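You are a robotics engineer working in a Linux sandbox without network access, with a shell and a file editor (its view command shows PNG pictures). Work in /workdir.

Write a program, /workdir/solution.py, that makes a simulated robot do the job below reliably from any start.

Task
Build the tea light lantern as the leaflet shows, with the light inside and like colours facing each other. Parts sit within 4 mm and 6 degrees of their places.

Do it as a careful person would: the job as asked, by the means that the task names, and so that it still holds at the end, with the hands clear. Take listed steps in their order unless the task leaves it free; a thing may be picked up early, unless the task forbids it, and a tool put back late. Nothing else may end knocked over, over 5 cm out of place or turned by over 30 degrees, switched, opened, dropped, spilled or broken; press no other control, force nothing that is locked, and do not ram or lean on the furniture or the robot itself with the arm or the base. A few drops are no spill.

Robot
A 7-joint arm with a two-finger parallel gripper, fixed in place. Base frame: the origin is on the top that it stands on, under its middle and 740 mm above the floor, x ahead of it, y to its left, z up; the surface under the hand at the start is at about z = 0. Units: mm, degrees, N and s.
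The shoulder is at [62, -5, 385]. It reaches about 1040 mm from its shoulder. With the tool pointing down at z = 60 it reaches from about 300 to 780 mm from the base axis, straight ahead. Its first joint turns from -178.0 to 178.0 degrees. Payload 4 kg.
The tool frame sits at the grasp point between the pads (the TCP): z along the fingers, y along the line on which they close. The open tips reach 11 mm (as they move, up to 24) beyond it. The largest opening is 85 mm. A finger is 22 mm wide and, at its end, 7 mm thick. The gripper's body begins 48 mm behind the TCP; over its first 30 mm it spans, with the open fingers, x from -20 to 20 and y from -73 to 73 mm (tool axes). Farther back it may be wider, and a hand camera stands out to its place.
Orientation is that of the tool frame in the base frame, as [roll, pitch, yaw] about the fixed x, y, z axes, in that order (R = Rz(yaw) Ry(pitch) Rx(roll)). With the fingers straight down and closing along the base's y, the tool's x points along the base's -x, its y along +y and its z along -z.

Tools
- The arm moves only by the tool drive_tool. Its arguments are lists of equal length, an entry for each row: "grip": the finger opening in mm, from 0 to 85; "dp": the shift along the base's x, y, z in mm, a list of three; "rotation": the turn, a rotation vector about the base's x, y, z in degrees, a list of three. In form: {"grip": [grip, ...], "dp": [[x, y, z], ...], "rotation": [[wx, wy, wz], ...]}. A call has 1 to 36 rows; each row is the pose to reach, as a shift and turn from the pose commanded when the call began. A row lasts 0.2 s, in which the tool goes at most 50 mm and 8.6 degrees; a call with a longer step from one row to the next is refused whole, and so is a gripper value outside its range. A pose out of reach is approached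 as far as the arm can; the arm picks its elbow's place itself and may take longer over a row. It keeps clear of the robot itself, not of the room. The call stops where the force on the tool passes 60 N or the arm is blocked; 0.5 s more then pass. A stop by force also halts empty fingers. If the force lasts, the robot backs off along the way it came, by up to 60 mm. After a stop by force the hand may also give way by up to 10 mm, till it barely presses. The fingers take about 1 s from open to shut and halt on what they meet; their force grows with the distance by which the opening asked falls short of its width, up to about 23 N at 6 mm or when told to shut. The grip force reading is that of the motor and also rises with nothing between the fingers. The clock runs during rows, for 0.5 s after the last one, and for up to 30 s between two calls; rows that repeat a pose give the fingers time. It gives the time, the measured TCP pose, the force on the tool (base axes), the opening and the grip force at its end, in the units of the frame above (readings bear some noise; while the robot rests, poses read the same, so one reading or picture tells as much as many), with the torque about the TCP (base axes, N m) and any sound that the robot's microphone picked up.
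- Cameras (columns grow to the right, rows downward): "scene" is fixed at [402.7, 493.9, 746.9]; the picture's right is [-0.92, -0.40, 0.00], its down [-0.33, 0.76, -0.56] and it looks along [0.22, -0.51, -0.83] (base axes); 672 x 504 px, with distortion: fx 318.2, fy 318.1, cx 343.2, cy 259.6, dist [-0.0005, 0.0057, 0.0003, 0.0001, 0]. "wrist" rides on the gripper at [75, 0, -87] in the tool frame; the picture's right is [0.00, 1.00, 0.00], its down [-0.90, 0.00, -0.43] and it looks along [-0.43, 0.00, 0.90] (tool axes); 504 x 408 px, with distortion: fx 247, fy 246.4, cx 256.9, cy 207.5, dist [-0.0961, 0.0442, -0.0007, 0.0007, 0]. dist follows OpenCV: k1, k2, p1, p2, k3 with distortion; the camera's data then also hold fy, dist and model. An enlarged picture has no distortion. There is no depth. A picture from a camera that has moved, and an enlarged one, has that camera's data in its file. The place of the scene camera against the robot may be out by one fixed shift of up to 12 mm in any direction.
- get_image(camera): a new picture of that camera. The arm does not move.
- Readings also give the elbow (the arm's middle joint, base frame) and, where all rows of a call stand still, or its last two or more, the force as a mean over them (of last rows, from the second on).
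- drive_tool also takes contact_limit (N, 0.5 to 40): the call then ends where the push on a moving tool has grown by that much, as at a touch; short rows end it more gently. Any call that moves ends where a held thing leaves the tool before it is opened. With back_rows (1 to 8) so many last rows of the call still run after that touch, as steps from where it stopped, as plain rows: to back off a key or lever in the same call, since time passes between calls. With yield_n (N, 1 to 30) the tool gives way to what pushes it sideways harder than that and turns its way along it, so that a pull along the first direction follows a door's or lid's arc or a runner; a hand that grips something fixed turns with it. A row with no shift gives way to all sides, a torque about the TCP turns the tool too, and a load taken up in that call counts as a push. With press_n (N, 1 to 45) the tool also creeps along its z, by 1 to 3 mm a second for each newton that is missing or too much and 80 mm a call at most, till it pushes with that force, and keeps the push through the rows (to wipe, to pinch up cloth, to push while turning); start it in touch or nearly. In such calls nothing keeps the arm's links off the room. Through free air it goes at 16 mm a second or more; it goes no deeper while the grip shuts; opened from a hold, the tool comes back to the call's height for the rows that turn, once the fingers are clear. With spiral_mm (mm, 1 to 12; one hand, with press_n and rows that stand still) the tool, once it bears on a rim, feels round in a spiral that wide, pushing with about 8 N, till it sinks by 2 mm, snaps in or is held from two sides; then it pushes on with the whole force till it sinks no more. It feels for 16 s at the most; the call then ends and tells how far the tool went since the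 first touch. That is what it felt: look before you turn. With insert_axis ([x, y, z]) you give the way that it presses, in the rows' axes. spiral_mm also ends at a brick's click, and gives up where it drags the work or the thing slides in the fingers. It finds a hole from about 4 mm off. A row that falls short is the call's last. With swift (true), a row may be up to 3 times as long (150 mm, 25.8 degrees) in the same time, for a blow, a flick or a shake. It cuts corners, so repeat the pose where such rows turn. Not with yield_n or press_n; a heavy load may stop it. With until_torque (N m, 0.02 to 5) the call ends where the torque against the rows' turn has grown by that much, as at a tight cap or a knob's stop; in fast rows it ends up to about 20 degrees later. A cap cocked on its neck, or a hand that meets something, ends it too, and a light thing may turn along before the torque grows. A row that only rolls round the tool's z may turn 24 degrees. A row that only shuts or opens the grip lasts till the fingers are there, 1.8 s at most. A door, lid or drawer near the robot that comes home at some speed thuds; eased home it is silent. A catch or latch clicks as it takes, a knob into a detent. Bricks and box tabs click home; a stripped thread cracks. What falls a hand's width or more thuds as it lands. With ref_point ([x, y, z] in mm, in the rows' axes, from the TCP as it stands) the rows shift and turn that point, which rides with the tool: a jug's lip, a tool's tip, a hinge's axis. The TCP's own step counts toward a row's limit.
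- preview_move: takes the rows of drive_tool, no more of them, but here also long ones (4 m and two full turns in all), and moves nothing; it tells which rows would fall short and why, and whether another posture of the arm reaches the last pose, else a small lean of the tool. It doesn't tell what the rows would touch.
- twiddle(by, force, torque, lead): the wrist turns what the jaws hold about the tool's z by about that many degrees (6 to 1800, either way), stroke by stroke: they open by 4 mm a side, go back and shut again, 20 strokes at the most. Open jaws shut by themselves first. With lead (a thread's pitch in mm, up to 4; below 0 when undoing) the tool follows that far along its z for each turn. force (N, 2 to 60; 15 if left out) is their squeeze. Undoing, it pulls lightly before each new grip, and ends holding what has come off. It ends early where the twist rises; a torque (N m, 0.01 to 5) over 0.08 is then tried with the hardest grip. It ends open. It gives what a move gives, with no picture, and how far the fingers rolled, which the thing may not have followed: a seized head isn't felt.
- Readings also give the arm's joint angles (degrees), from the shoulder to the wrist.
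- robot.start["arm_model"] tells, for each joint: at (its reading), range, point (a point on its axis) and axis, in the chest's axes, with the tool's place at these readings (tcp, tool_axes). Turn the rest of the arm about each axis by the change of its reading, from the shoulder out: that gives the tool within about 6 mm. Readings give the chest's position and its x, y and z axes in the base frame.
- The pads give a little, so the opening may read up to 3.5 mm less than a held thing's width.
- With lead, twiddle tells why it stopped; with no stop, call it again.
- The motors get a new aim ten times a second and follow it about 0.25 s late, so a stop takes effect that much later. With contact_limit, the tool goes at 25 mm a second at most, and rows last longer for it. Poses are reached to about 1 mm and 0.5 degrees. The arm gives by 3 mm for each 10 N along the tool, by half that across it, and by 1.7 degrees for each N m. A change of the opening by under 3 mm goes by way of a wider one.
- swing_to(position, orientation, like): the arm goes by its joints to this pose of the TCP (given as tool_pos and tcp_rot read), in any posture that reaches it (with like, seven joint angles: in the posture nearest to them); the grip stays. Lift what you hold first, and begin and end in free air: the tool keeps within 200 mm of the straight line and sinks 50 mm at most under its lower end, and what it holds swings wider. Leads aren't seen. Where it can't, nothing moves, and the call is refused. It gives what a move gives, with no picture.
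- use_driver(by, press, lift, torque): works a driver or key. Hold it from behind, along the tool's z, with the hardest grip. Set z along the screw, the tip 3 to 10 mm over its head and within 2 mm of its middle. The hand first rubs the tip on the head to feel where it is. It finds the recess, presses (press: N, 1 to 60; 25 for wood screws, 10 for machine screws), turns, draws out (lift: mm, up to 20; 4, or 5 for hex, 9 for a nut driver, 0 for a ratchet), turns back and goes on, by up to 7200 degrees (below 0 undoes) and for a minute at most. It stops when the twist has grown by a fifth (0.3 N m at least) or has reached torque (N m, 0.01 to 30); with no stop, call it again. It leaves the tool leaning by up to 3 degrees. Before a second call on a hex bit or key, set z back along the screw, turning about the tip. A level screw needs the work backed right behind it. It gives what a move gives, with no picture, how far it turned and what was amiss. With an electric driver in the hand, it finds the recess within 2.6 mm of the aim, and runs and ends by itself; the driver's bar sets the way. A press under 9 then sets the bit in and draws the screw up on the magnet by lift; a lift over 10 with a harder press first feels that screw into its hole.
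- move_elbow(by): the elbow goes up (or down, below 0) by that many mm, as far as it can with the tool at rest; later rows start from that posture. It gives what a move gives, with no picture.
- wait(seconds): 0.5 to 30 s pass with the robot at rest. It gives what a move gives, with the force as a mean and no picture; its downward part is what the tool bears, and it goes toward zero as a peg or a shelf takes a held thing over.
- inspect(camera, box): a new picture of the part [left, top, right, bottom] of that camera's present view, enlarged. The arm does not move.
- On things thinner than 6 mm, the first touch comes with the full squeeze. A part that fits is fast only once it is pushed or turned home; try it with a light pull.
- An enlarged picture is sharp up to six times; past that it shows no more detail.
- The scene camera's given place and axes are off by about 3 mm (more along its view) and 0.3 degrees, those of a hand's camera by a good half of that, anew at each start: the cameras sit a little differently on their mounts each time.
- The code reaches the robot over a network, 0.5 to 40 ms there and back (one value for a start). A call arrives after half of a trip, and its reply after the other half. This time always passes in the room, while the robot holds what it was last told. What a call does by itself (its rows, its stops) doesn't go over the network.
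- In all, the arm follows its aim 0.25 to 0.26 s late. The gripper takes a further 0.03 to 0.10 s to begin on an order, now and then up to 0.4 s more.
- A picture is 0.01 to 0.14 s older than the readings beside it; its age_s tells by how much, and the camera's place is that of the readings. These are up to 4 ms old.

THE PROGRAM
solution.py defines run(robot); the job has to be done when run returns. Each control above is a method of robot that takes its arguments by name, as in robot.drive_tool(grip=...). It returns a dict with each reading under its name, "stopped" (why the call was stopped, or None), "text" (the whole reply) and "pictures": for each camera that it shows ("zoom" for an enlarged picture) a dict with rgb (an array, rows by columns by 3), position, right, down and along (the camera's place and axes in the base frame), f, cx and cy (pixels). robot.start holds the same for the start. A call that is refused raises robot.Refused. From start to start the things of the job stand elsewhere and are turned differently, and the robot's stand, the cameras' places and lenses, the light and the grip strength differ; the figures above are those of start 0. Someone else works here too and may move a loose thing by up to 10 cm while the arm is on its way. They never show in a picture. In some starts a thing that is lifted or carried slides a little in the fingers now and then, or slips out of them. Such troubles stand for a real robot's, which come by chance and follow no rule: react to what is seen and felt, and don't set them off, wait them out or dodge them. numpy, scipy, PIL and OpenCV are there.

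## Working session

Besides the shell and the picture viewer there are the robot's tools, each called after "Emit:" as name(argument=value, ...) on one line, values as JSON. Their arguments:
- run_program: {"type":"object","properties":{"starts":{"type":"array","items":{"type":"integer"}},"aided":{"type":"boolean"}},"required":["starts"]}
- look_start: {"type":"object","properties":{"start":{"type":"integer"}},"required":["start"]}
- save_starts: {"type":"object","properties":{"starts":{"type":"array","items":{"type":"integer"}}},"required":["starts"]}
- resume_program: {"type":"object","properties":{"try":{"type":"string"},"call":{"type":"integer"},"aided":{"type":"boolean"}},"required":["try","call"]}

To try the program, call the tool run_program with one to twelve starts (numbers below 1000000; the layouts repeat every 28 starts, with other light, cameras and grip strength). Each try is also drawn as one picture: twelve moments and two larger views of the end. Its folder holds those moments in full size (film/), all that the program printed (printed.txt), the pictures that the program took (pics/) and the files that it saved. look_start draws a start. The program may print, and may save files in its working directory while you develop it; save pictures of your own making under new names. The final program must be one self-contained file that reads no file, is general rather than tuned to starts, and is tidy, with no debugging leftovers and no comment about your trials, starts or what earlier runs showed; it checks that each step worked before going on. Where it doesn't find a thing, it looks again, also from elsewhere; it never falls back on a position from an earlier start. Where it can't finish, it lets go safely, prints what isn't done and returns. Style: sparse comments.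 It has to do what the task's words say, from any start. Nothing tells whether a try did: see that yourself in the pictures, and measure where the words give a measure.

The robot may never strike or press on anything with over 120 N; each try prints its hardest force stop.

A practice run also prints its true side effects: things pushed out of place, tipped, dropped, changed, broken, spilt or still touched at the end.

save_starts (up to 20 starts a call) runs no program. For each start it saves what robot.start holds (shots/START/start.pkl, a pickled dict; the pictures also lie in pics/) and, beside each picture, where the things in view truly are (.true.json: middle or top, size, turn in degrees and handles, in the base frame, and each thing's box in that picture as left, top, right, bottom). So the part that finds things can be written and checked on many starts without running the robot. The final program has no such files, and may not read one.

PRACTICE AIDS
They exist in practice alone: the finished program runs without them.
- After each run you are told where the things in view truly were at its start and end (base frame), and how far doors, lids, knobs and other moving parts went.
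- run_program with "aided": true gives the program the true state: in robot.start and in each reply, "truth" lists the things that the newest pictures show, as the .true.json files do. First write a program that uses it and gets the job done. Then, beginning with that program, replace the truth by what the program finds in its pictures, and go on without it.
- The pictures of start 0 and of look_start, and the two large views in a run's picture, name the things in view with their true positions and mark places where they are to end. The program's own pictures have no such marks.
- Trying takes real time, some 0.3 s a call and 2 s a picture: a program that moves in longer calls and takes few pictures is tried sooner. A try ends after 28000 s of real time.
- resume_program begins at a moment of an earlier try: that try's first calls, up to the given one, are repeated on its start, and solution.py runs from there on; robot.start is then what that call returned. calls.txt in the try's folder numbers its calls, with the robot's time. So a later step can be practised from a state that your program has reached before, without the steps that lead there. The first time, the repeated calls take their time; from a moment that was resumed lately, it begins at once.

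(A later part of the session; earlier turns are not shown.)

Emit:
run_program(starts=[0,8,9,15,17,27], aided=true)

```text
start 0: the program ran to its end; ended at 277 s after 242 calls; force stops 0; side effects: none; picture: runs/008_start0/film.png
truly, at the start (base frame, mm): battery tea light middle [124.0, 325.0, 19.0], turned -51.0 degrees; grooved lantern post middle [375.0, 235.0, 70.0], turned -180.0 degrees; grooved lantern post middle [322.0, 235.0, 70.0], turned -180.0 degrees; grooved lantern post middle [269.0, 235.0, 70.0], turned -180.0 degrees; grooved lantern post middle [216.0, 235.0, 70.0], turned -180.0 degrees; red window panel middle [625.0, 230.0, 58.0], turned 90.0 degrees; blue window panel middle [675.0, 230.0, 58.0], turned 90.0 degrees; red window panel middle [725.0, 230.0, 58.0], turned 90.0 degrees; blue window panel middle [775.0, 230.0, 58.0], turned 90.0 degrees; stepped lantern roof middle [755.0, 369.0, 33.0], turned -56.0 degrees
truly, at the end (base frame, mm): grooved lantern post middle [542.0, 307.0, 74.0], turned -180.0 degrees; grooved lantern post middle [458.0, 307.0, 74.0], turned -90.0 degrees; blue window panel middle [501.0, 307.0, 82.0], turned 0.0 degrees; blue window panel middle [480.0, 103.0, 7.0], turned 22.0 degrees; stepped lantern roof middle [502.0, 265.0, 149.0], turned -90.0 degrees; marble lantern plinth middle [500.0, 265.0, 23.0], turned 0.0 degrees; black project board middle [500.0, 290.0, 15.0], turned 0.0 degrees; lantern leaflet middle [504.0, 565.0, 133.0], turned 1.0 degrees
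.] None []
  aim [748.78 365.41 150.  ] err [-0.28  0.39 -1.5 ] [-0.26  0.08 -0.07] F [0.0, 0.4, 0.4] g 45.2 0.1 [29. 66.  5. 47. -7. 48.  6.] None []
# roof seen 258.2 gap 45.2 (array([0., 0., 0.]), -56.0, 0)
  aim [748.78 365.41  99.74] err [-1.98 -1.31 -1.34] [-0.26  0.08 -0.07] F [0.1, -0.3, -0.2] g 45.2 0.1 [29. 69.  5. 48. -7. 43.  6.] None []
# roof near 259.3 gap 45.2 (array([0., 0., 0.]), -56.0, 0)
  aim [748.78 365.41  69.74] err [-2.88 -1.71 -0.94] [-0.31  0.17 -0.07] F [-0.1, 0.4, 0.6] g 45.2 0.1 [29. 72.  4. 48. -7. 41.  6.] None []
  aim [748.78 365.41  69.74] err [-2.98 -1.51 -0.04] [-0.31  0.17 -0.07] F [-0.05, 0.02, -0.01] g 20.1 22.8 [29. 72.  4. 48. -7. 41.  6.] None []
  aim [748.78 365.41 220.  ] err [ 0.12 -2.91 -1.5 ] [-0.31  0.17 -0.17] F [-0.5, -0.5, -1.3] g 20.1 22.9 [29. 61.  5. 43. -6. 56.  5.] None []
# roof up 264.2 gap 20.1 (array([2.98, 2.13, 0.27]), -56.0, 0)
  aim [492.83 265.5  220.  ] err [-0.43 -0.7   0.5 ] [-0.17  0.21  0.13] F [0.2, 0.2, -0.7] g 20.1 22.8 [ 59.  33.  28. 108.  -4.  27. -37.] None []
  aim [492.83 265.5  201.74] err [-1.03 -0.2   0.76] [-0.17  0.21  0.13] F [0.1, 0.6, 0.6] g 20.1 22.2 [ 59.  35.  28. 109.  -5.  25. -37.] None []
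  aim [493.66 265.66 201.13] err [-1.46 -1.46  0.07] [-0.17  0.21  0.13] F [-0.5, 0.6, -0.7] g 20.1 22.5 [ 58.  35.  27. 109.  -5.  24. -37.] None []
  aim [494.17 266.7  201.56] err [-0.57 -0.5   0.54] [-0.17  0.21  0.13] F [-0.5, 0.5, -1.2] g 20.1 22.5 [ 58.  35.  27. 108.  -5.  25. -37.] None []
  aim [493.55 266.14 201.27] err [-1.15 -0.54  0.73] [-0.17  0.21  0.13] F [0.6, 0.7, -0.6] g 20.1 22.4 [ 59.  35.  27. 109.  -5.  25. -37.] None []
# roof over 270.8 gap 20.1 (array([ 3.57, -0.  , -0.24]), -90.0, 0)
  aim [493.55 266.14 181.27] err [-0.15 -0.74  4.63] [-0.17  0.21  0.03] F [-0.4, 0.2, 1.0] g 20.1 23.1 [ 58.  37.  26. 109.  -6.  22. -37.] stopped in row 10: the force on the tool changed by as much as was asked; the commanded pose now lies on the row's line, as far along as the tool got ["stopped in row 10: the force on the tool changed by as much as was asked; the commanded pose now lies on the row's line, as far along as the tool got"]
  aim [493.4 265.4 185.9] err [-0.1  0.1  0. ] [0. 0. 0.] F [-0.03, 0.04, -0.06] g 44.8 0.1 [ 58.  37.  26. 109.  -6.  22. -37.] None []
  aim [493.4 265.4 265.9] err [-0.2  1.2  0.9] [ 0.09 -0.11  0.03] F [0.2, 0.3, -0.9] g 44.8 0.0 [ 61.  28.  30. 105.  -2.  35. -38.] None []
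# roof in 276.5 gap 44.8 (array([2., 0., 0.]), -90.0, 0)

start 8: the program ran to its end; ended at 287 s after 253 calls; force stops 0; side effects: none; picture: runs/008_start8/film.png
truly, at the start (base frame, mm): battery tea light middle [31.0, -418.0, 27.0], turned -25.0 degrees; grooved lantern post middle [215.0, -575.0, 70.0], turned -90.0 degrees; grooved lantern post middle [215.0, -628.0, 70.0], turned -90.0 degrees; grooved lantern post middle [215.0, -681.0, 70.0], turned -90.0 degrees; grooved lantern post middle [215.0, -734.0, 70.0], turned -90.0 degrees; red window panel middle [220.0, -325.0, 58.0], turned -180.0 degrees; blue window panel middle [220.0, -275.0, 58.0], turned -180.0 degrees; red window panel middle [220.0, -225.0, 58.0], turned -180.0 degrees; blue window panel middle [220.0, -175.0, 58.0], turned -180.0 degrees; stepped lantern roof middle [87.0, -230.0, 33.0], turned -33.0 degrees; marble lantern plinth middle [185.0, -450.0, 23.0], turned 90.0 degrees; black project board middle [160.0, -450.0, 15.0], turned 90.0 degrees
truly, at the end (base frame, mm): grooved lantern post middle [144.0, -492.0, 74.0], turned 0.0 degrees; grooved lantern post middle [227.0, -491.0, 74.0], turned 92.0 degrees; stepped lantern roof middle [186.0, -450.0, 149.0], turned 0.0 degrees; marble lantern plinth middle [185.0, -450.0, 23.0], turned 90.0 degrees; black project board middle [160.0, -450.0, 15.0], turned 90.0 degrees; lantern leaflet middle [-111.0, -434.0, 133.0], turned 91.0 degrees
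 None []
# roof near 270.4 gap 44.8 (array([0., 0., 0.]), -33.0, 0)
  aim [  87.   -233.29   68.65] err [ 1.3  -0.41  1.05] [ 0.1  -0.2  -0.13] F [-1.0, 0.4, 0.5] g 44.8 0.0 [-86.  44.  -1. 137.  -3.  10.  -3.] None []
  aim [  87.   -233.29   68.65] err [ 1.3  -0.41  1.15] [ 0.1  -0.2  -0.13] F [-0.27, -0.03, 0.17] g 19.8 20.2 [-86.  44.  -1. 137.  -3.  10.  -3.] None []
  aim [  87.   -233.29  220.  ] err [0.5  1.79 3.1 ] [ 0.    0.1  -0.08] F [-0.1, 0.7, 0.0] g 19.8 21.0 [-86.  16.  -2. 131.  -1.  43.  -5.] None []
# roof up 275.2 gap 19.8 (array([ 0.56,  0.21, -1.45]), -33.0, 0)
  aim [ 186.79 -452.76  220.  ] err [-0.49 -1.24 -1.4 ] [ 0.11 -0.17  0.07] F [-0.1, 0.4, -1.4] g 19.8 20.8 [-78.  40.  -8.  86.   8.  64.  10.] None []
  aim [ 186.79 -452.76  200.65] err [-1.49 -1.94  0.05] [-0.11 -0.19 -0.02] F [0.7, -0.1, -0.5] g 19.8 20.3 [-78.  42.  -7.  87.   8.  61.  10.] None []
  aim [ 187.98 -451.2   200.61] err [-1.48 -1.1   0.19] [-0.11 -0.19 -0.02] F [-0.5, 0.8, -0.4] g 19.8 20.2 [-77.  41.  -7.  88.   8.  61.  10.] None []
  aim [ 188.22 -451.57  200.49] err [-1.52 -1.93  0.01] [-0.06 -0.27 -0.03] F [0.2, 0.4, 0.1] g 19.8 21.1 [-77.  41.  -7.  87.   8.  61.  10.] None []
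  aim [ 188.29 -450.98  200.62] err [-0.99 -0.72  0.78] [-0.11 -0.19 -0.02] F [0.3, 0.0, 0.2] g 19.8 21.0 [-77.  41.  -7.  88.   8.  61.  10.] None []
  aim [ 187.88 -451.82  200.02] err [-0.88  0.02  0.18] [-0.06 -0.27 -0.03] F [0.4, 0.1, 0.4] g 19.8 20.7 [-77.  41.  -7.  88.   8.  61.  10.] None []
  aim [ 187.72 -452.59  200.38] err [-0.92 -0.51  0.72] [-0.06 -0.27 -0.03] F [0.5, 0.5, 0.4] g 19.8 20.9 [-77.  41.  -7.  88.   8.  61.  10.] None []
# roof over 281.6 gap 19.8 (array([-0.18,  0.38, -1.44]), 0.0, 0)
  aim [ 187.72 -452.59  180.38] err [-0.12 -0.71  5.12] [-0.11 -0.19 -0.02] F [0.9, -0.1, 1.5] g 19.8 21.0 [-77.  43.  -7.  88.   8.  59.  10.] stopped in row 10: the force on the tool changed by as much as was asked; the commanded pose now lies on the row's line, as far along as the tool got ["stopped in row 10: the force on the tool changed by as much as was asked; the commanded pose now lies on the row's line, as far along as the tool got"]
  aim [ 187.6 -453.3  185.5] err [0.  1.4 0.3] [0. 0. 0.] F [0.12, -0.02, 0.29] g 44.9 0.0 [-77.  43.  -7.  88.   8.  59.  10.] None []
  aim [ 187.6 -453.3  265.5] err [-3.2  1.3  4.1] [0.03 0.14 0.02] F [0.4, 0.5, -1.0] g 44.9 0.0 [-77.  36.  -7.  83.   7.  71.  11.] None []
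# roof in 287.1 gap 44.9 (array([1., 0., 0.]), 0.0, 0)

start 9: the program crashed; ended at 72 s after 67 calls; force stops 0; side effects: lantern post is still touched; picture: runs/008_start9/film.png
truly, at the start (base frame, mm): battery tea light middle [573.0, 360.0, 25.0], turned -68.0 degrees; grooved lantern post middle [675.0, 265.0, 70.0], turned 0.0 degrees; grooved lantern post middle [728.0, 265.0, 70.0], turned 0.0 degrees; grooved lantern post middle [781.0, 265.0, 70.0], turned 0.0 degrees; grooved lantern post middle [834.0, 265.0, 70.0], turned 0.0 degrees; red window panel middle [425.0, 270.0, 58.0], turned -90.0 degrees; blue window panel middle [375.0, 270.0, 58.0], turned -90.0 degrees; red window panel middle [325.0, 270.0, 58.0], turned -90.0 degrees; blue window panel middle [275.0, 270.0, 58.0], turned -90.0 degrees; stepped lantern roof middle [319.0, 150.0, 33.0], turned 9.0 degrees; lantern leaflet middle [629.0, -61.0, 133.0], turned 179.0 degrees; marble lantern plinth middle [550.0, 235.0, 23.0], turned -180.0 degrees; black project board middle [550.0, 210.0, 15.0], turned -180.0 degrees
truly, at the end (base frame, mm): battery tea light middle [549.0, 234.0, 55.0], turned -104.0 degrees; grooved lantern post middle [508.0, 276.0, 74.0], turned -90.0 degrees; grooved lantern post middle [694.0, 266.0, 100.0], turned 41.0 degrees; grooved lantern post middle [781.0, 265.0, 70.0], turned 0.0 degrees; grooved lantern post middle [834.0, 265.0, 70.0], turned 0.0 degrees; red window panel middle [425.0, 270.0, 58.0], turned -90.0 degrees; blue window panel middle [375.0, 270.0, 58.0], turned -90.0 degrees; red window panel middle [325.0, 270.0, 58.0], turned -90.0 degrees; blue window panel middle [275.0, 270.0, 58.0], turned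 -90.0 degrees; stepped lantern roof middle [319.0, 150.0, 33.0], turned 9.0 degrees; marble lantern plinth middle [550.0, 235.0, 23.0], turned -180.0 degrees; black project board middle [550.0, 210.0, 15.0], turned 180.0 degrees; lantern leaflet middle [629.0, -61.0, 133.0], turned 179.0 degrees
9.1 gap 39.9 (array([0. , 0. , 0.5]), 0.0, 0)
  aim [728. 265. 113.] err [-0.6  0.1  1.3] [0.2 0.  0.2] F [-0.2, -0.4, -0.3] g 39.9 0.1 [ 18.  71.   8.  40. -24.  67. -96.] None []
  aim [728.48 264.92 111.96] err [-0.08  0.28  0.54] [0.1 0.  0.2] F [-0.6, -0.8, 0.0] g 39.9 0.2 [ 18.  71.   8.  39. -24.  68. -96.] None []
  aim [728.48 264.92 111.96] err [0.22 0.38 1.84] [ 0.1  -0.1   0.17] F [0.06, 0.09, -0.33] g 18.2 32.7 [ 18.  71.   8.  39. -24.  68. -96.] None []
  aim [728.48 264.92 136.96] err [-0.28 -1.42 -0.76] [0.1 0.  0.2] F [0.4, 0.1, -0.8] g 18.2 33.0 [ 18.  69.   8.  39. -24.  70. -97.] None []
# up 65.5 gap 18.2 (array([-0.2 , -0.58, -0.7 ]), 0.0, 0)
  aim [728. 265. 175.] err [-0.2 -0.4 -2.7] [0.2 0.  0.1] F [0.1, 0.0, -0.3] g 18.2 32.9 [ 18.  67.   8.  37. -24.  73. -98.] None []
  aim [728. 265. 255.] err [-1.1  0.1 -1.1] [ 0.   -0.1   0.17] F [0.7, 0.3, 0.4] g 18.2 33.2 [  17.   64.    9.   30.  -23.   84. -102.] None []
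  aim [592. 277. 255.] err [102.8 -10.2  -1.1] [   0.49   -0.23 -138.98] F [0.3, -0.1, -0.5] g 18.2 32.7 [ 17.  76.   7.   2. -21. 108. -69.] None ['out of reach, approached as far as the arm can: row 6 (row 6: joint 4 at its end (1 is at the shoulder); short by 3.0 mm and 6.0 degrees)']
  aim [592. 277. 146.] err [101.3 -10.7  -2. ] [   0.49   -0.23 -138.98] F [0.0, 0.3, -0.6] g 18.2 33.2 [ 18.  74.   6.  26. -20.  86. -62.] None []
Traceback (most recent call last):
  File "solution.py", line 164, in run
    a.go(lift(D,255)); a.go(lift(D,146)); a.settle(lift(D,146),.5); ok=rep('over',pic(D[:3,3]-[0,0,20],2),'post',apply(a.T,rel))
                                          ~~~~~~~~^^^^^^^^^^^^^^^^
  File "solution.py", line 54, in settle
    c=s.cmd.copy(); c[:3,3]+=e*.8; s.rows([c])
                                   ~~~~~~^^^^^
  File "solution.py", line 38, in rows
    o=s.r.drive_tool(grip=[float(s.g)]*len(c),dp=[(T[:3,3]-s.cmd[:3,3]).tolist() for T in c],rotation=[Rot.from_matrix(T[:3,:3]@s.cmd[:3,:3].T).as_rotvec(degrees=True).tolist() for T in c],**kw)
Refused: row 1 steps farther than a row can; nothing moved

start 15: the program ran to its end; ended at 283 s after 251 calls; force stops 0; side effects: none; picture: runs/008_start15/film.png
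truly, at the start (base frame, mm): battery tea light middle [500.0, 56.0, 27.0], turned 136.0 degrees; grooved lantern post middle [575.0, 215.0, 70.0], turned 0.0 degrees; grooved lantern post middle [628.0, 215.0, 70.0], turned 0.0 degrees; grooved lantern post middle [681.0, 215.0, 70.0], turned 0.0 degrees; grooved lantern post middle [734.0, 215.0, 70.0], turned 0.0 degrees; red window panel middle [325.0, 220.0, 58.0], turned -90.0 degrees; blue window panel middle [275.0, 220.0, 58.0], turned -90.0 degrees; red window panel middle [225.0, 220.0, 58.0], turned -90.0 degrees; blue window panel middle [175.0, 220.0, 58.0], turned -90.0 degrees; stepped lantern roof middle [220.0, 77.0, 33.0], turned 93.0 degrees; lantern leaflet middle [459.0, -113.0, 133.0], turned 179.0 degrees; marble lantern plinth middle [450.0, 185.0, 23.0], turned -180.0 degrees; black project board middle [450.0, 160.0, 15.0], turned -180.0 degrees
truly, at the end (base frame, mm): grooved lantern post middle [408.0, 227.0, 74.0], turned -90.0 degrees; grooved lantern post middle [492.0, 144.0, 74.0], turned 89.0 degrees; grooved lantern post middle [492.0, 227.0, 74.0], turned -180.0 degrees; grooved lantern post middle [408.0, 144.0, 74.0], turned 0.0 degrees; red window panel middle [408.0, 186.0, 82.0], turned -89.0 degrees; red window panel middle [492.0, 186.0, 82.0], turned -90.0 degrees; blue window panel middle [450.0, 227.0, 82.0], turned -180.0 degrees; stepped lantern roof middle [450.0, 185.0, 149.0], turned 90.0 degrees; marble lantern plinth middle [450.0, 186.0, 23.0], turned -180.0 degrees; black project board middle [450.0, 160.0, 15.0], turned -180.0 degrees; lantern leaflet middle [459.0, -113.0, 133.0], turned 179.0 degrees
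  39.  10.  94. -13.  57. -17.] None []
# in 263.1 gap 20.1 (array([0., 0., 0.]), -180.0, 0)
plan 12.065418021357052 (-3.0, np.float64(46.296391239501496), 30, 20)
  aim [226.22  80.59 230.  ] err [ 3.18 -1.09  1.2 ] [ 0.07 -0.31  0.03] F [-0.2, -0.6, 1.0] g 44.9 0.0 [ 30.  17.   5. 131.   0.  52.   4.] None []
  aim [226.22  80.59 150.  ] err [ 2.78 -3.49 -2.3 ] [-0.26  0.08  0.17] F [0.1, 0.4, -0.2] g 44.9 0.0 [ 29.  31.   4. 135.  -0.  34.   5.] None []
# roof seen 266.4 gap 44.9 (array([0., 0., 0.]), 93.0, 0)
  aim [226.22  80.59  99.74] err [ 1.08 -1.59 -0.54] [-0.26  0.08  0.17] F [-0.8, 0.2, 1.2] g 44.9 0.1 [ 29.  41.   3. 136.  -1.  23.   5.] None []
# roof near 267.4 gap 44.9 (array([0., 0., 0.]), 93.0, 0)
  aim [226.22  80.59  69.74] err [ 1.58 -2.79 -1.04] [-0.21 -0.01  0.17] F [0.2, 0.5, 0.5] g 44.9 0.0 [ 28.  47.   2. 136.  -1.  17.   5.] None []
  aim [226.22  80.59  69.74] err [ 1.58 -2.79 -0.94] [-0.21 -0.01  0.17] F [0.06, 0.27, 0.19] g 19.5 40.6 [ 28.  47.   2. 136.  -1.  17.   5.] None []
  aim [226.22  80.59 220.  ] err [ 2.48 -1.79  0.9 ] [-0.11 -0.18  0.17] F [0.4, 0.5, -0.4] g 19.5 40.6 [ 31.  18.   5. 132.   0.  50.   4.] None []
# roof up 272.2 gap 19.5 (array([-0.61, -0.12,  0.85]), 93.0, 0)
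  aim [456.4  188.26 220.  ] err [ 1.1  -1.56  1.2 ] [-0.26  0.09  0.07] F [0.0, -0.2, -0.3] g 19.5 40.7 [28. 43.  5. 82. -2. 75.  4.] None []
  aim [456.4  188.26 201.74] err [ 0.9  -2.36  0.96] [-0.08 -0.04  0.03] F [0.9, 0.8, -0.4] g 19.5 40.8 [28. 44.  5. 83. -2. 72.  4.] None []
  aim [455.68 190.15 200.97] err [ 1.32 -1.25 -0.87] [-0.21  0.    0.07] F [0.8, -0.7, -0.4] g 19.5 40.8 [28. 45.  5. 83. -3. 72.  4.] None []
  aim [455.2  189.64 202.28] err [ 0.8  -1.74 -0.28] [-0.08 -0.04  0.03] F [-0.8, -0.2, -0.2] g 19.5 40.8 [28. 44.  5. 83. -2. 72.  4.] None []
  aim [455.52 189.93 202.07] err [ 0.58 -1.93 -0.07] [-0.08 -0.04  0.03] F [-0.3, 0.3, 0.3] g 19.5 40.7 [28. 44.  5. 83. -2. 72.  4.] None []
# roof over 277.1 gap 19.5 (array([-0.73, -0.68,  0.74]), 90.0, 0)
  aim [455.52 189.93 182.07] err [ 0.78 -1.23  2.83] [-0.17 -0.09  0.07] F [-1.8, 0.6, 6.7] g 19.5 40.6 [29. 46.  6. 84. -4. 70.  5.] None []
  aim [455.52 189.93 182.07] err [ 0.68 -1.23  2.73] [-0.08 -0.04  0.03] F [0.05, 0.27, 0.03] g 45.6 0.1 [29. 46.  6. 84. -4. 70.  5.] None []
  aim [455.52 189.93 262.07] err [ 2.38 -1.23 -1.57] [-0.08 -0.26  0.07] F [0.0, -0.6, 0.0] g 45.6 0.1 [29. 40.  6. 80. -3. 80.  4.] None []
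# roof in 282.5 gap 45.6 (array([0., 0., 0.]), 90.0, 0)

start 17: the program ran to its end; ended at 268 s after 232 calls; force stops 0; side effects: none; picture: runs/008_start17/film.png
truly, at the start (base frame, mm): battery tea light middle [567.0, -10.0, 27.0], turned 3.0 degrees; grooved lantern post middle [725.0, 115.0, 70.0], turned 0.0 degrees; grooved lantern post middle [778.0, 115.0, 70.0], turned 0.0 degrees; grooved lantern post middle [831.0, 115.0, 70.0], turned 0.0 degrees; grooved lantern post middle [884.0, 115.0, 70.0], turned 0.0 degrees; red window panel middle [475.0, 120.0, 58.0], turned -90.0 degrees; blue window panel middle [425.0, 120.0, 58.0], turned -90.0 degrees; red window panel middle [375.0, 120.0, 58.0], turned -90.0 degrees; blue window panel middle [325.0, 120.0, 58.0], turned -90.0 degrees; stepped lantern roof middle [340.0, -23.0, 33.0], turned 99.0 degrees; marble lantern plinth middle [600.0, 85.0, 23.0], turned -180.0 degrees; black project board middle [600.0, 60.0, 15.0], turned -180.0 degrees
truly, at the end (base frame, mm): grooved lantern post middle [642.0, 127.0, 74.0], turned 180.0 degrees; grooved lantern post middle [558.0, 127.0, 74.0], turned -90.0 degrees; grooved lantern post middle [558.0, 43.0, 74.0], turned 0.0 degrees; red window panel middle [558.0, 86.0, 82.0], turned -90.0 degrees; blue window panel middle [600.0, 127.0, 82.0], turned -180.0 degrees; stepped lantern roof middle [602.0, 85.0, 149.0], turned 90.0 degrees; marble lantern plinth middle [600.0, 85.0, 23.0], turned 180.0 degrees; black project board middle [600.0, 60.0, 15.0], turned -180.0 degrees; lantern leaflet middle [600.0, -210.0, 133.0], turned 180.0 degrees
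-0.4  0.4] [-0.2  0.1  0.2] F [-0.2, -0.5, 0.2] g 45.0 0.0 [ -2.  37.   3. 138. -19.   5.  24.] None []
# roof near 250.6 gap 45.0 (array([0., 0., 0.]), 99.0, 0)
  aim [340. -23.  67.] err [-0.5 -0.2  1.1] [-0.1 -0.   0.2] F [-0.5, -0.4, -0.2] g 45.0 0.1 [ -5.  43.  -0. 138. -19.  -1.  24.] None []
  aim [340. -23.  67.] err [-0.2 -0.3  1.4] [-0.1 -0.   0.2] F [0.09, -0.2, 0.42] g 19.7 25.6 [ -5.  43.  -0. 138. -19.  -1.  24.] None []
  aim [340. -23. 220.] err [ 0.8 -1.3  0.7] [-0.1 -0.1  0.1] F [0.8, -0.2, 0.1] g 19.7 24.4 [ 10.  15.  18. 132.  -8.  34.  14.] None []
# roof up 255.3 gap 19.7 (array([ 0.14,  0.36, -1.7 ]), 99.0, 0)
  aim [600.  85. 220.] err [-0.3  0.9 -0.3] [-0.21 -0.07  0.2 ] F [0.1, 0.0, -0.2] g 19.7 25.3 [ 20.  42.  19.  81. -14.  59.  -7.] None []
  aim [600.  85. 199.] err [ 0.1 -0.8  0.5] [-0.21 -0.07  0.1 ] F [0.6, 0.4, -0.3] g 19.7 24.7 [ 19.  44.  18.  82. -15.  56.  -6.] None []
  aim [599.92  85.64 198.6 ] err [0.28 0.16 0.8 ] [-0.31 -0.05  0.2 ] F [0.3, -0.1, 0.5] g 19.7 24.9 [ 19.  44.  18.  82. -15.  56.  -6.] None []
  aim [599.76  85.   198.28] err [ 0.04 -0.8   0.92] [-0.21 -0.07  0.1 ] F [-0.2, -0.9, -0.6] g 19.7 24.4 [ 19.  44.  18.  82. -15.  56.  -6.] None []
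  aim [599.92  85.64 198.12] err [0.18 0.26 0.98] [-0.31 -0.05  0.2 ] F [0.4, -0.7, -0.4] g 19.7 24.5 [ 19.  44.  18.  82. -15.  56.  -6.] None []
  aim [599.84  84.92 198.04] err [-0.24 -0.92  0.66] [-0.21 -0.07  0.1 ] F [-0.2, 0.0, -0.5] g 19.7 24.7 [ 19.  44.  18.  82. -15.  56.  -6.] None []
  aim [600.16  85.72 198.28] err [-0.06 -0.02  0.62] [-0.31 -0.05  0.2 ] F [0.5, -0.1, 0.0] g 19.7 24.6 [ 19.  44.  18.  82. -15.  56.  -6.] None []
# roof over 262.0 gap 19.7 (array([-0.13,  0.49, -0.9 ]), 90.0, 0)
  aim [600.16  85.72 178.28] err [ 1.04 -0.42  5.92] [-0.13 -0.18  0.2 ] F [0.0, 0.1, 0.5] g 19.7 25.2 [ 19.  45.  18.  83. -15.  54.  -6.] stopped in row 10: the force on the tool changed by as much as was asked; the commanded pose now lies on the row's line, as far along as the tool got ["stopped in row 10: the force on the tool changed by as much as was asked; the commanded pose now lies on the row's line, as far along as the tool got"]
  aim [601.2  85.3 184.2] err [-1.1  0.4  0. ] [0. 0. 0.] F [-0.05, 0.05, 0.07] g 45.0 0.0 [ 19.  45.  18.  83. -15.  54.  -6.] None []
  aim [601.2  85.3 264.2] err [-0.5 -0.2  0. ] [0. 0. 0.] F [0.0, -0.6, 0.6] g 45.0 0.1 [ 19.  39.  19.  78. -13.  65.  -8.] None []
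# roof in 268.0 gap 45.0 (array([2., 0., 0.]), 90.0, 0)

start 27: the program ran to its end; ended at 270 s after 234 calls; force stops 0; side effects: none; picture: runs/008_start27/film.png
truly, at the start (base frame, mm): battery tea light middle [762.0, 147.0, 27.0], turned -24.0 degrees; grooved lantern post middle [675.0, 215.0, 70.0], turned 0.0 degrees; grooved lantern post middle [728.0, 215.0, 70.0], turned 0.0 degrees; grooved lantern post middle [781.0, 215.0, 70.0], turned 0.0 degrees; grooved lantern post middle [834.0, 215.0, 70.0], turned 0.0 degrees; red window panel middle [425.0, 220.0, 58.0], turned -90.0 degrees; blue window panel middle [375.0, 220.0, 58.0], turned -90.0 degrees; red window panel middle [325.0, 220.0, 58.0], turned -90.0 degrees; blue window panel middle [275.0, 220.0, 58.0], turned -90.0 degrees; stepped lantern roof middle [365.0, 85.0, 33.0], turned -180.0 degrees; marble lantern plinth middle [550.0, 185.0, 23.0], turned -180.0 degrees; black project board middle [550.0, 160.0, 15.0], turned -180.0 degrees
truly, at the end (base frame, mm): battery tea light middle [691.0, 108.0, 27.0], turned -22.0 degrees; grooved lantern post middle [507.0, 228.0, 74.0], turned -90.0 degrees; grooved lantern post middle [593.0, 227.0, 74.0], turned 180.0 degrees; grooved lantern post middle [507.0, 143.0, 74.0], turned 0.0 degrees; red window panel middle [507.0, 185.0, 82.0], turned -90.0 degrees; blue window panel middle [559.0, 252.0, 138.0], turned 135.0 degrees; stepped lantern roof middle [551.0, 185.0, 156.0], turned -180.0 degrees; marble lantern plinth middle [550.0, 185.0, 23.0], turned 180.0 degrees; black project board middle [550.0, 160.0, 15.0], turned -180.0 degrees; lantern leaflet middle [565.0, -103.0, 133.0], turned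 -179.0 degrees
6, 0.2, 0.4] g 19.9 0.1 [ 61.  56.  83.  77. -56.  91.  14.] None []
# in 251.9 gap 19.9 (array([-44., -42.,   0.]), -89.0, 2)
plan 0.0682916746156738 (360.0, np.float64(41.452935574900366), 15, 0)
  aim [365.  85. 230.] err [-1.7  1.3  0. ] [ 0.39 -0.31  0.  ] F [-0.3, 0.3, -0.2] g 44.7 0.1 [ 72.  43.  89. 127. -51.  63.  60.] None []
  aim [365.  85. 150.] err [-1.2  1.1  0.3] [-0.05  0.19 -0.1 ] F [0.3, 0.0, 0.6] g 44.7 0.0 [ 64.  52.  76. 132. -66.  56.  70.] None []
# roof seen 255.6 gap 44.7 (array([0., 0., 0.]), 180.0, 0)
  aim [365.  85.  97.] err [0.  0.9 0.2] [-0.03  0.1  -0.1 ] F [-0.3, 0.5, 0.1] g 44.7 0.0 [ 60.  59.  68. 133. -79.  54.  78.] None []
# roof near 256.7 gap 44.7 (array([0., 0., 0.]), 180.0, 0)
  aim [365.  85.  67.] err [ 0.  -0.1  0.1] [-0.03  0.1  -0.1 ] F [-0.3, 0.9, -0.1] g 44.7 0.1 [ 57.  63.  63. 133. -86.  53.  82.] None []
  aim [365.  85.  67.] err [-0.1 -0.3  0.1] [ 0.   0.  -0.1] F [-0.3, 0.15, 0.0] g 20.1 24.6 [ 57.  63.  63. 133. -86.  53.  82.] None []
  aim [365.  85. 220.] err [-1.   0.4  0.8] [ 0.   0.  -0.1] F [0.1, -0.2, -0.2] g 20.1 24.8 [ 71.  44.  87. 128. -52.  62.  60.] None []
# roof up 261.6 gap 20.1 (array([ 0. , -0.4, -0.8]), -180.0, 0)
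  aim [550. 185. 220.] err [-0.9 -2.3  0.4] [-0.05  0.19 -0.2 ] F [-0.7, 0.2, -0.2] g 20.1 24.8 [ 57.  59.  75.  88. -57.  79.  38.] None []
  aim [550. 185. 199.] err [-1.8 -1.3  0.7] [ 0.1   0.03 -0.2 ] F [-0.5, -0.1, -0.1] g 20.1 24.4 [ 57.  60.  73.  89. -59.  76.  39.] None []
  aim [551.44 186.04 198.44] err [-1.44 -0.94 -0.54] [-0.03  0.1  -0.1 ] F [1.1, 0.0, -1.1] g 20.1 24.6 [ 57.  60.  73.  89. -59.  76.  38.] None []
# roof over 265.1 gap 20.1 (array([ 0.06, -0.08,  0.1 ]), -180.0, 0)
  aim [551.44 186.04 178.44] err [-0.54  0.76 10.36] [ 0.37 -0.21 -0.3 ] F [0.6, 0.3, 1.8] g 20.3 24.6 [ 56.  60.  72.  89. -60.  75.  38.] stopped in row 9: the force on the tool changed by as much as was asked; the commanded pose now lies on the row's line, as far along as the tool got ["stopped in row 9: the force on the tool changed by as much as was asked; the commanded pose now lies on the row's line, as far along as the tool got"]
  aim [550.9 186.8 188.8] err [-0.5 -0.1  0.1] [-0.51 -0.03  0.1 ] F [-0.05, -0.36, 0.09] g 44.6 0.1 [ 57.  61.  72.  89. -59.  74.  38.] None []
  aim [550.9 186.8 268.8] err [-0.1 -0.4 -0.3] [-0.48 -0.13  0.1 ] F [-0.3, -0.4, 0.7] g 44.6 0.1 [ 58.  55.  76.  84. -53.  82.  34.] None []
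# roof in 270.2 gap 44.6 (array([1., 0., 7.]), -180.0, 8)
```

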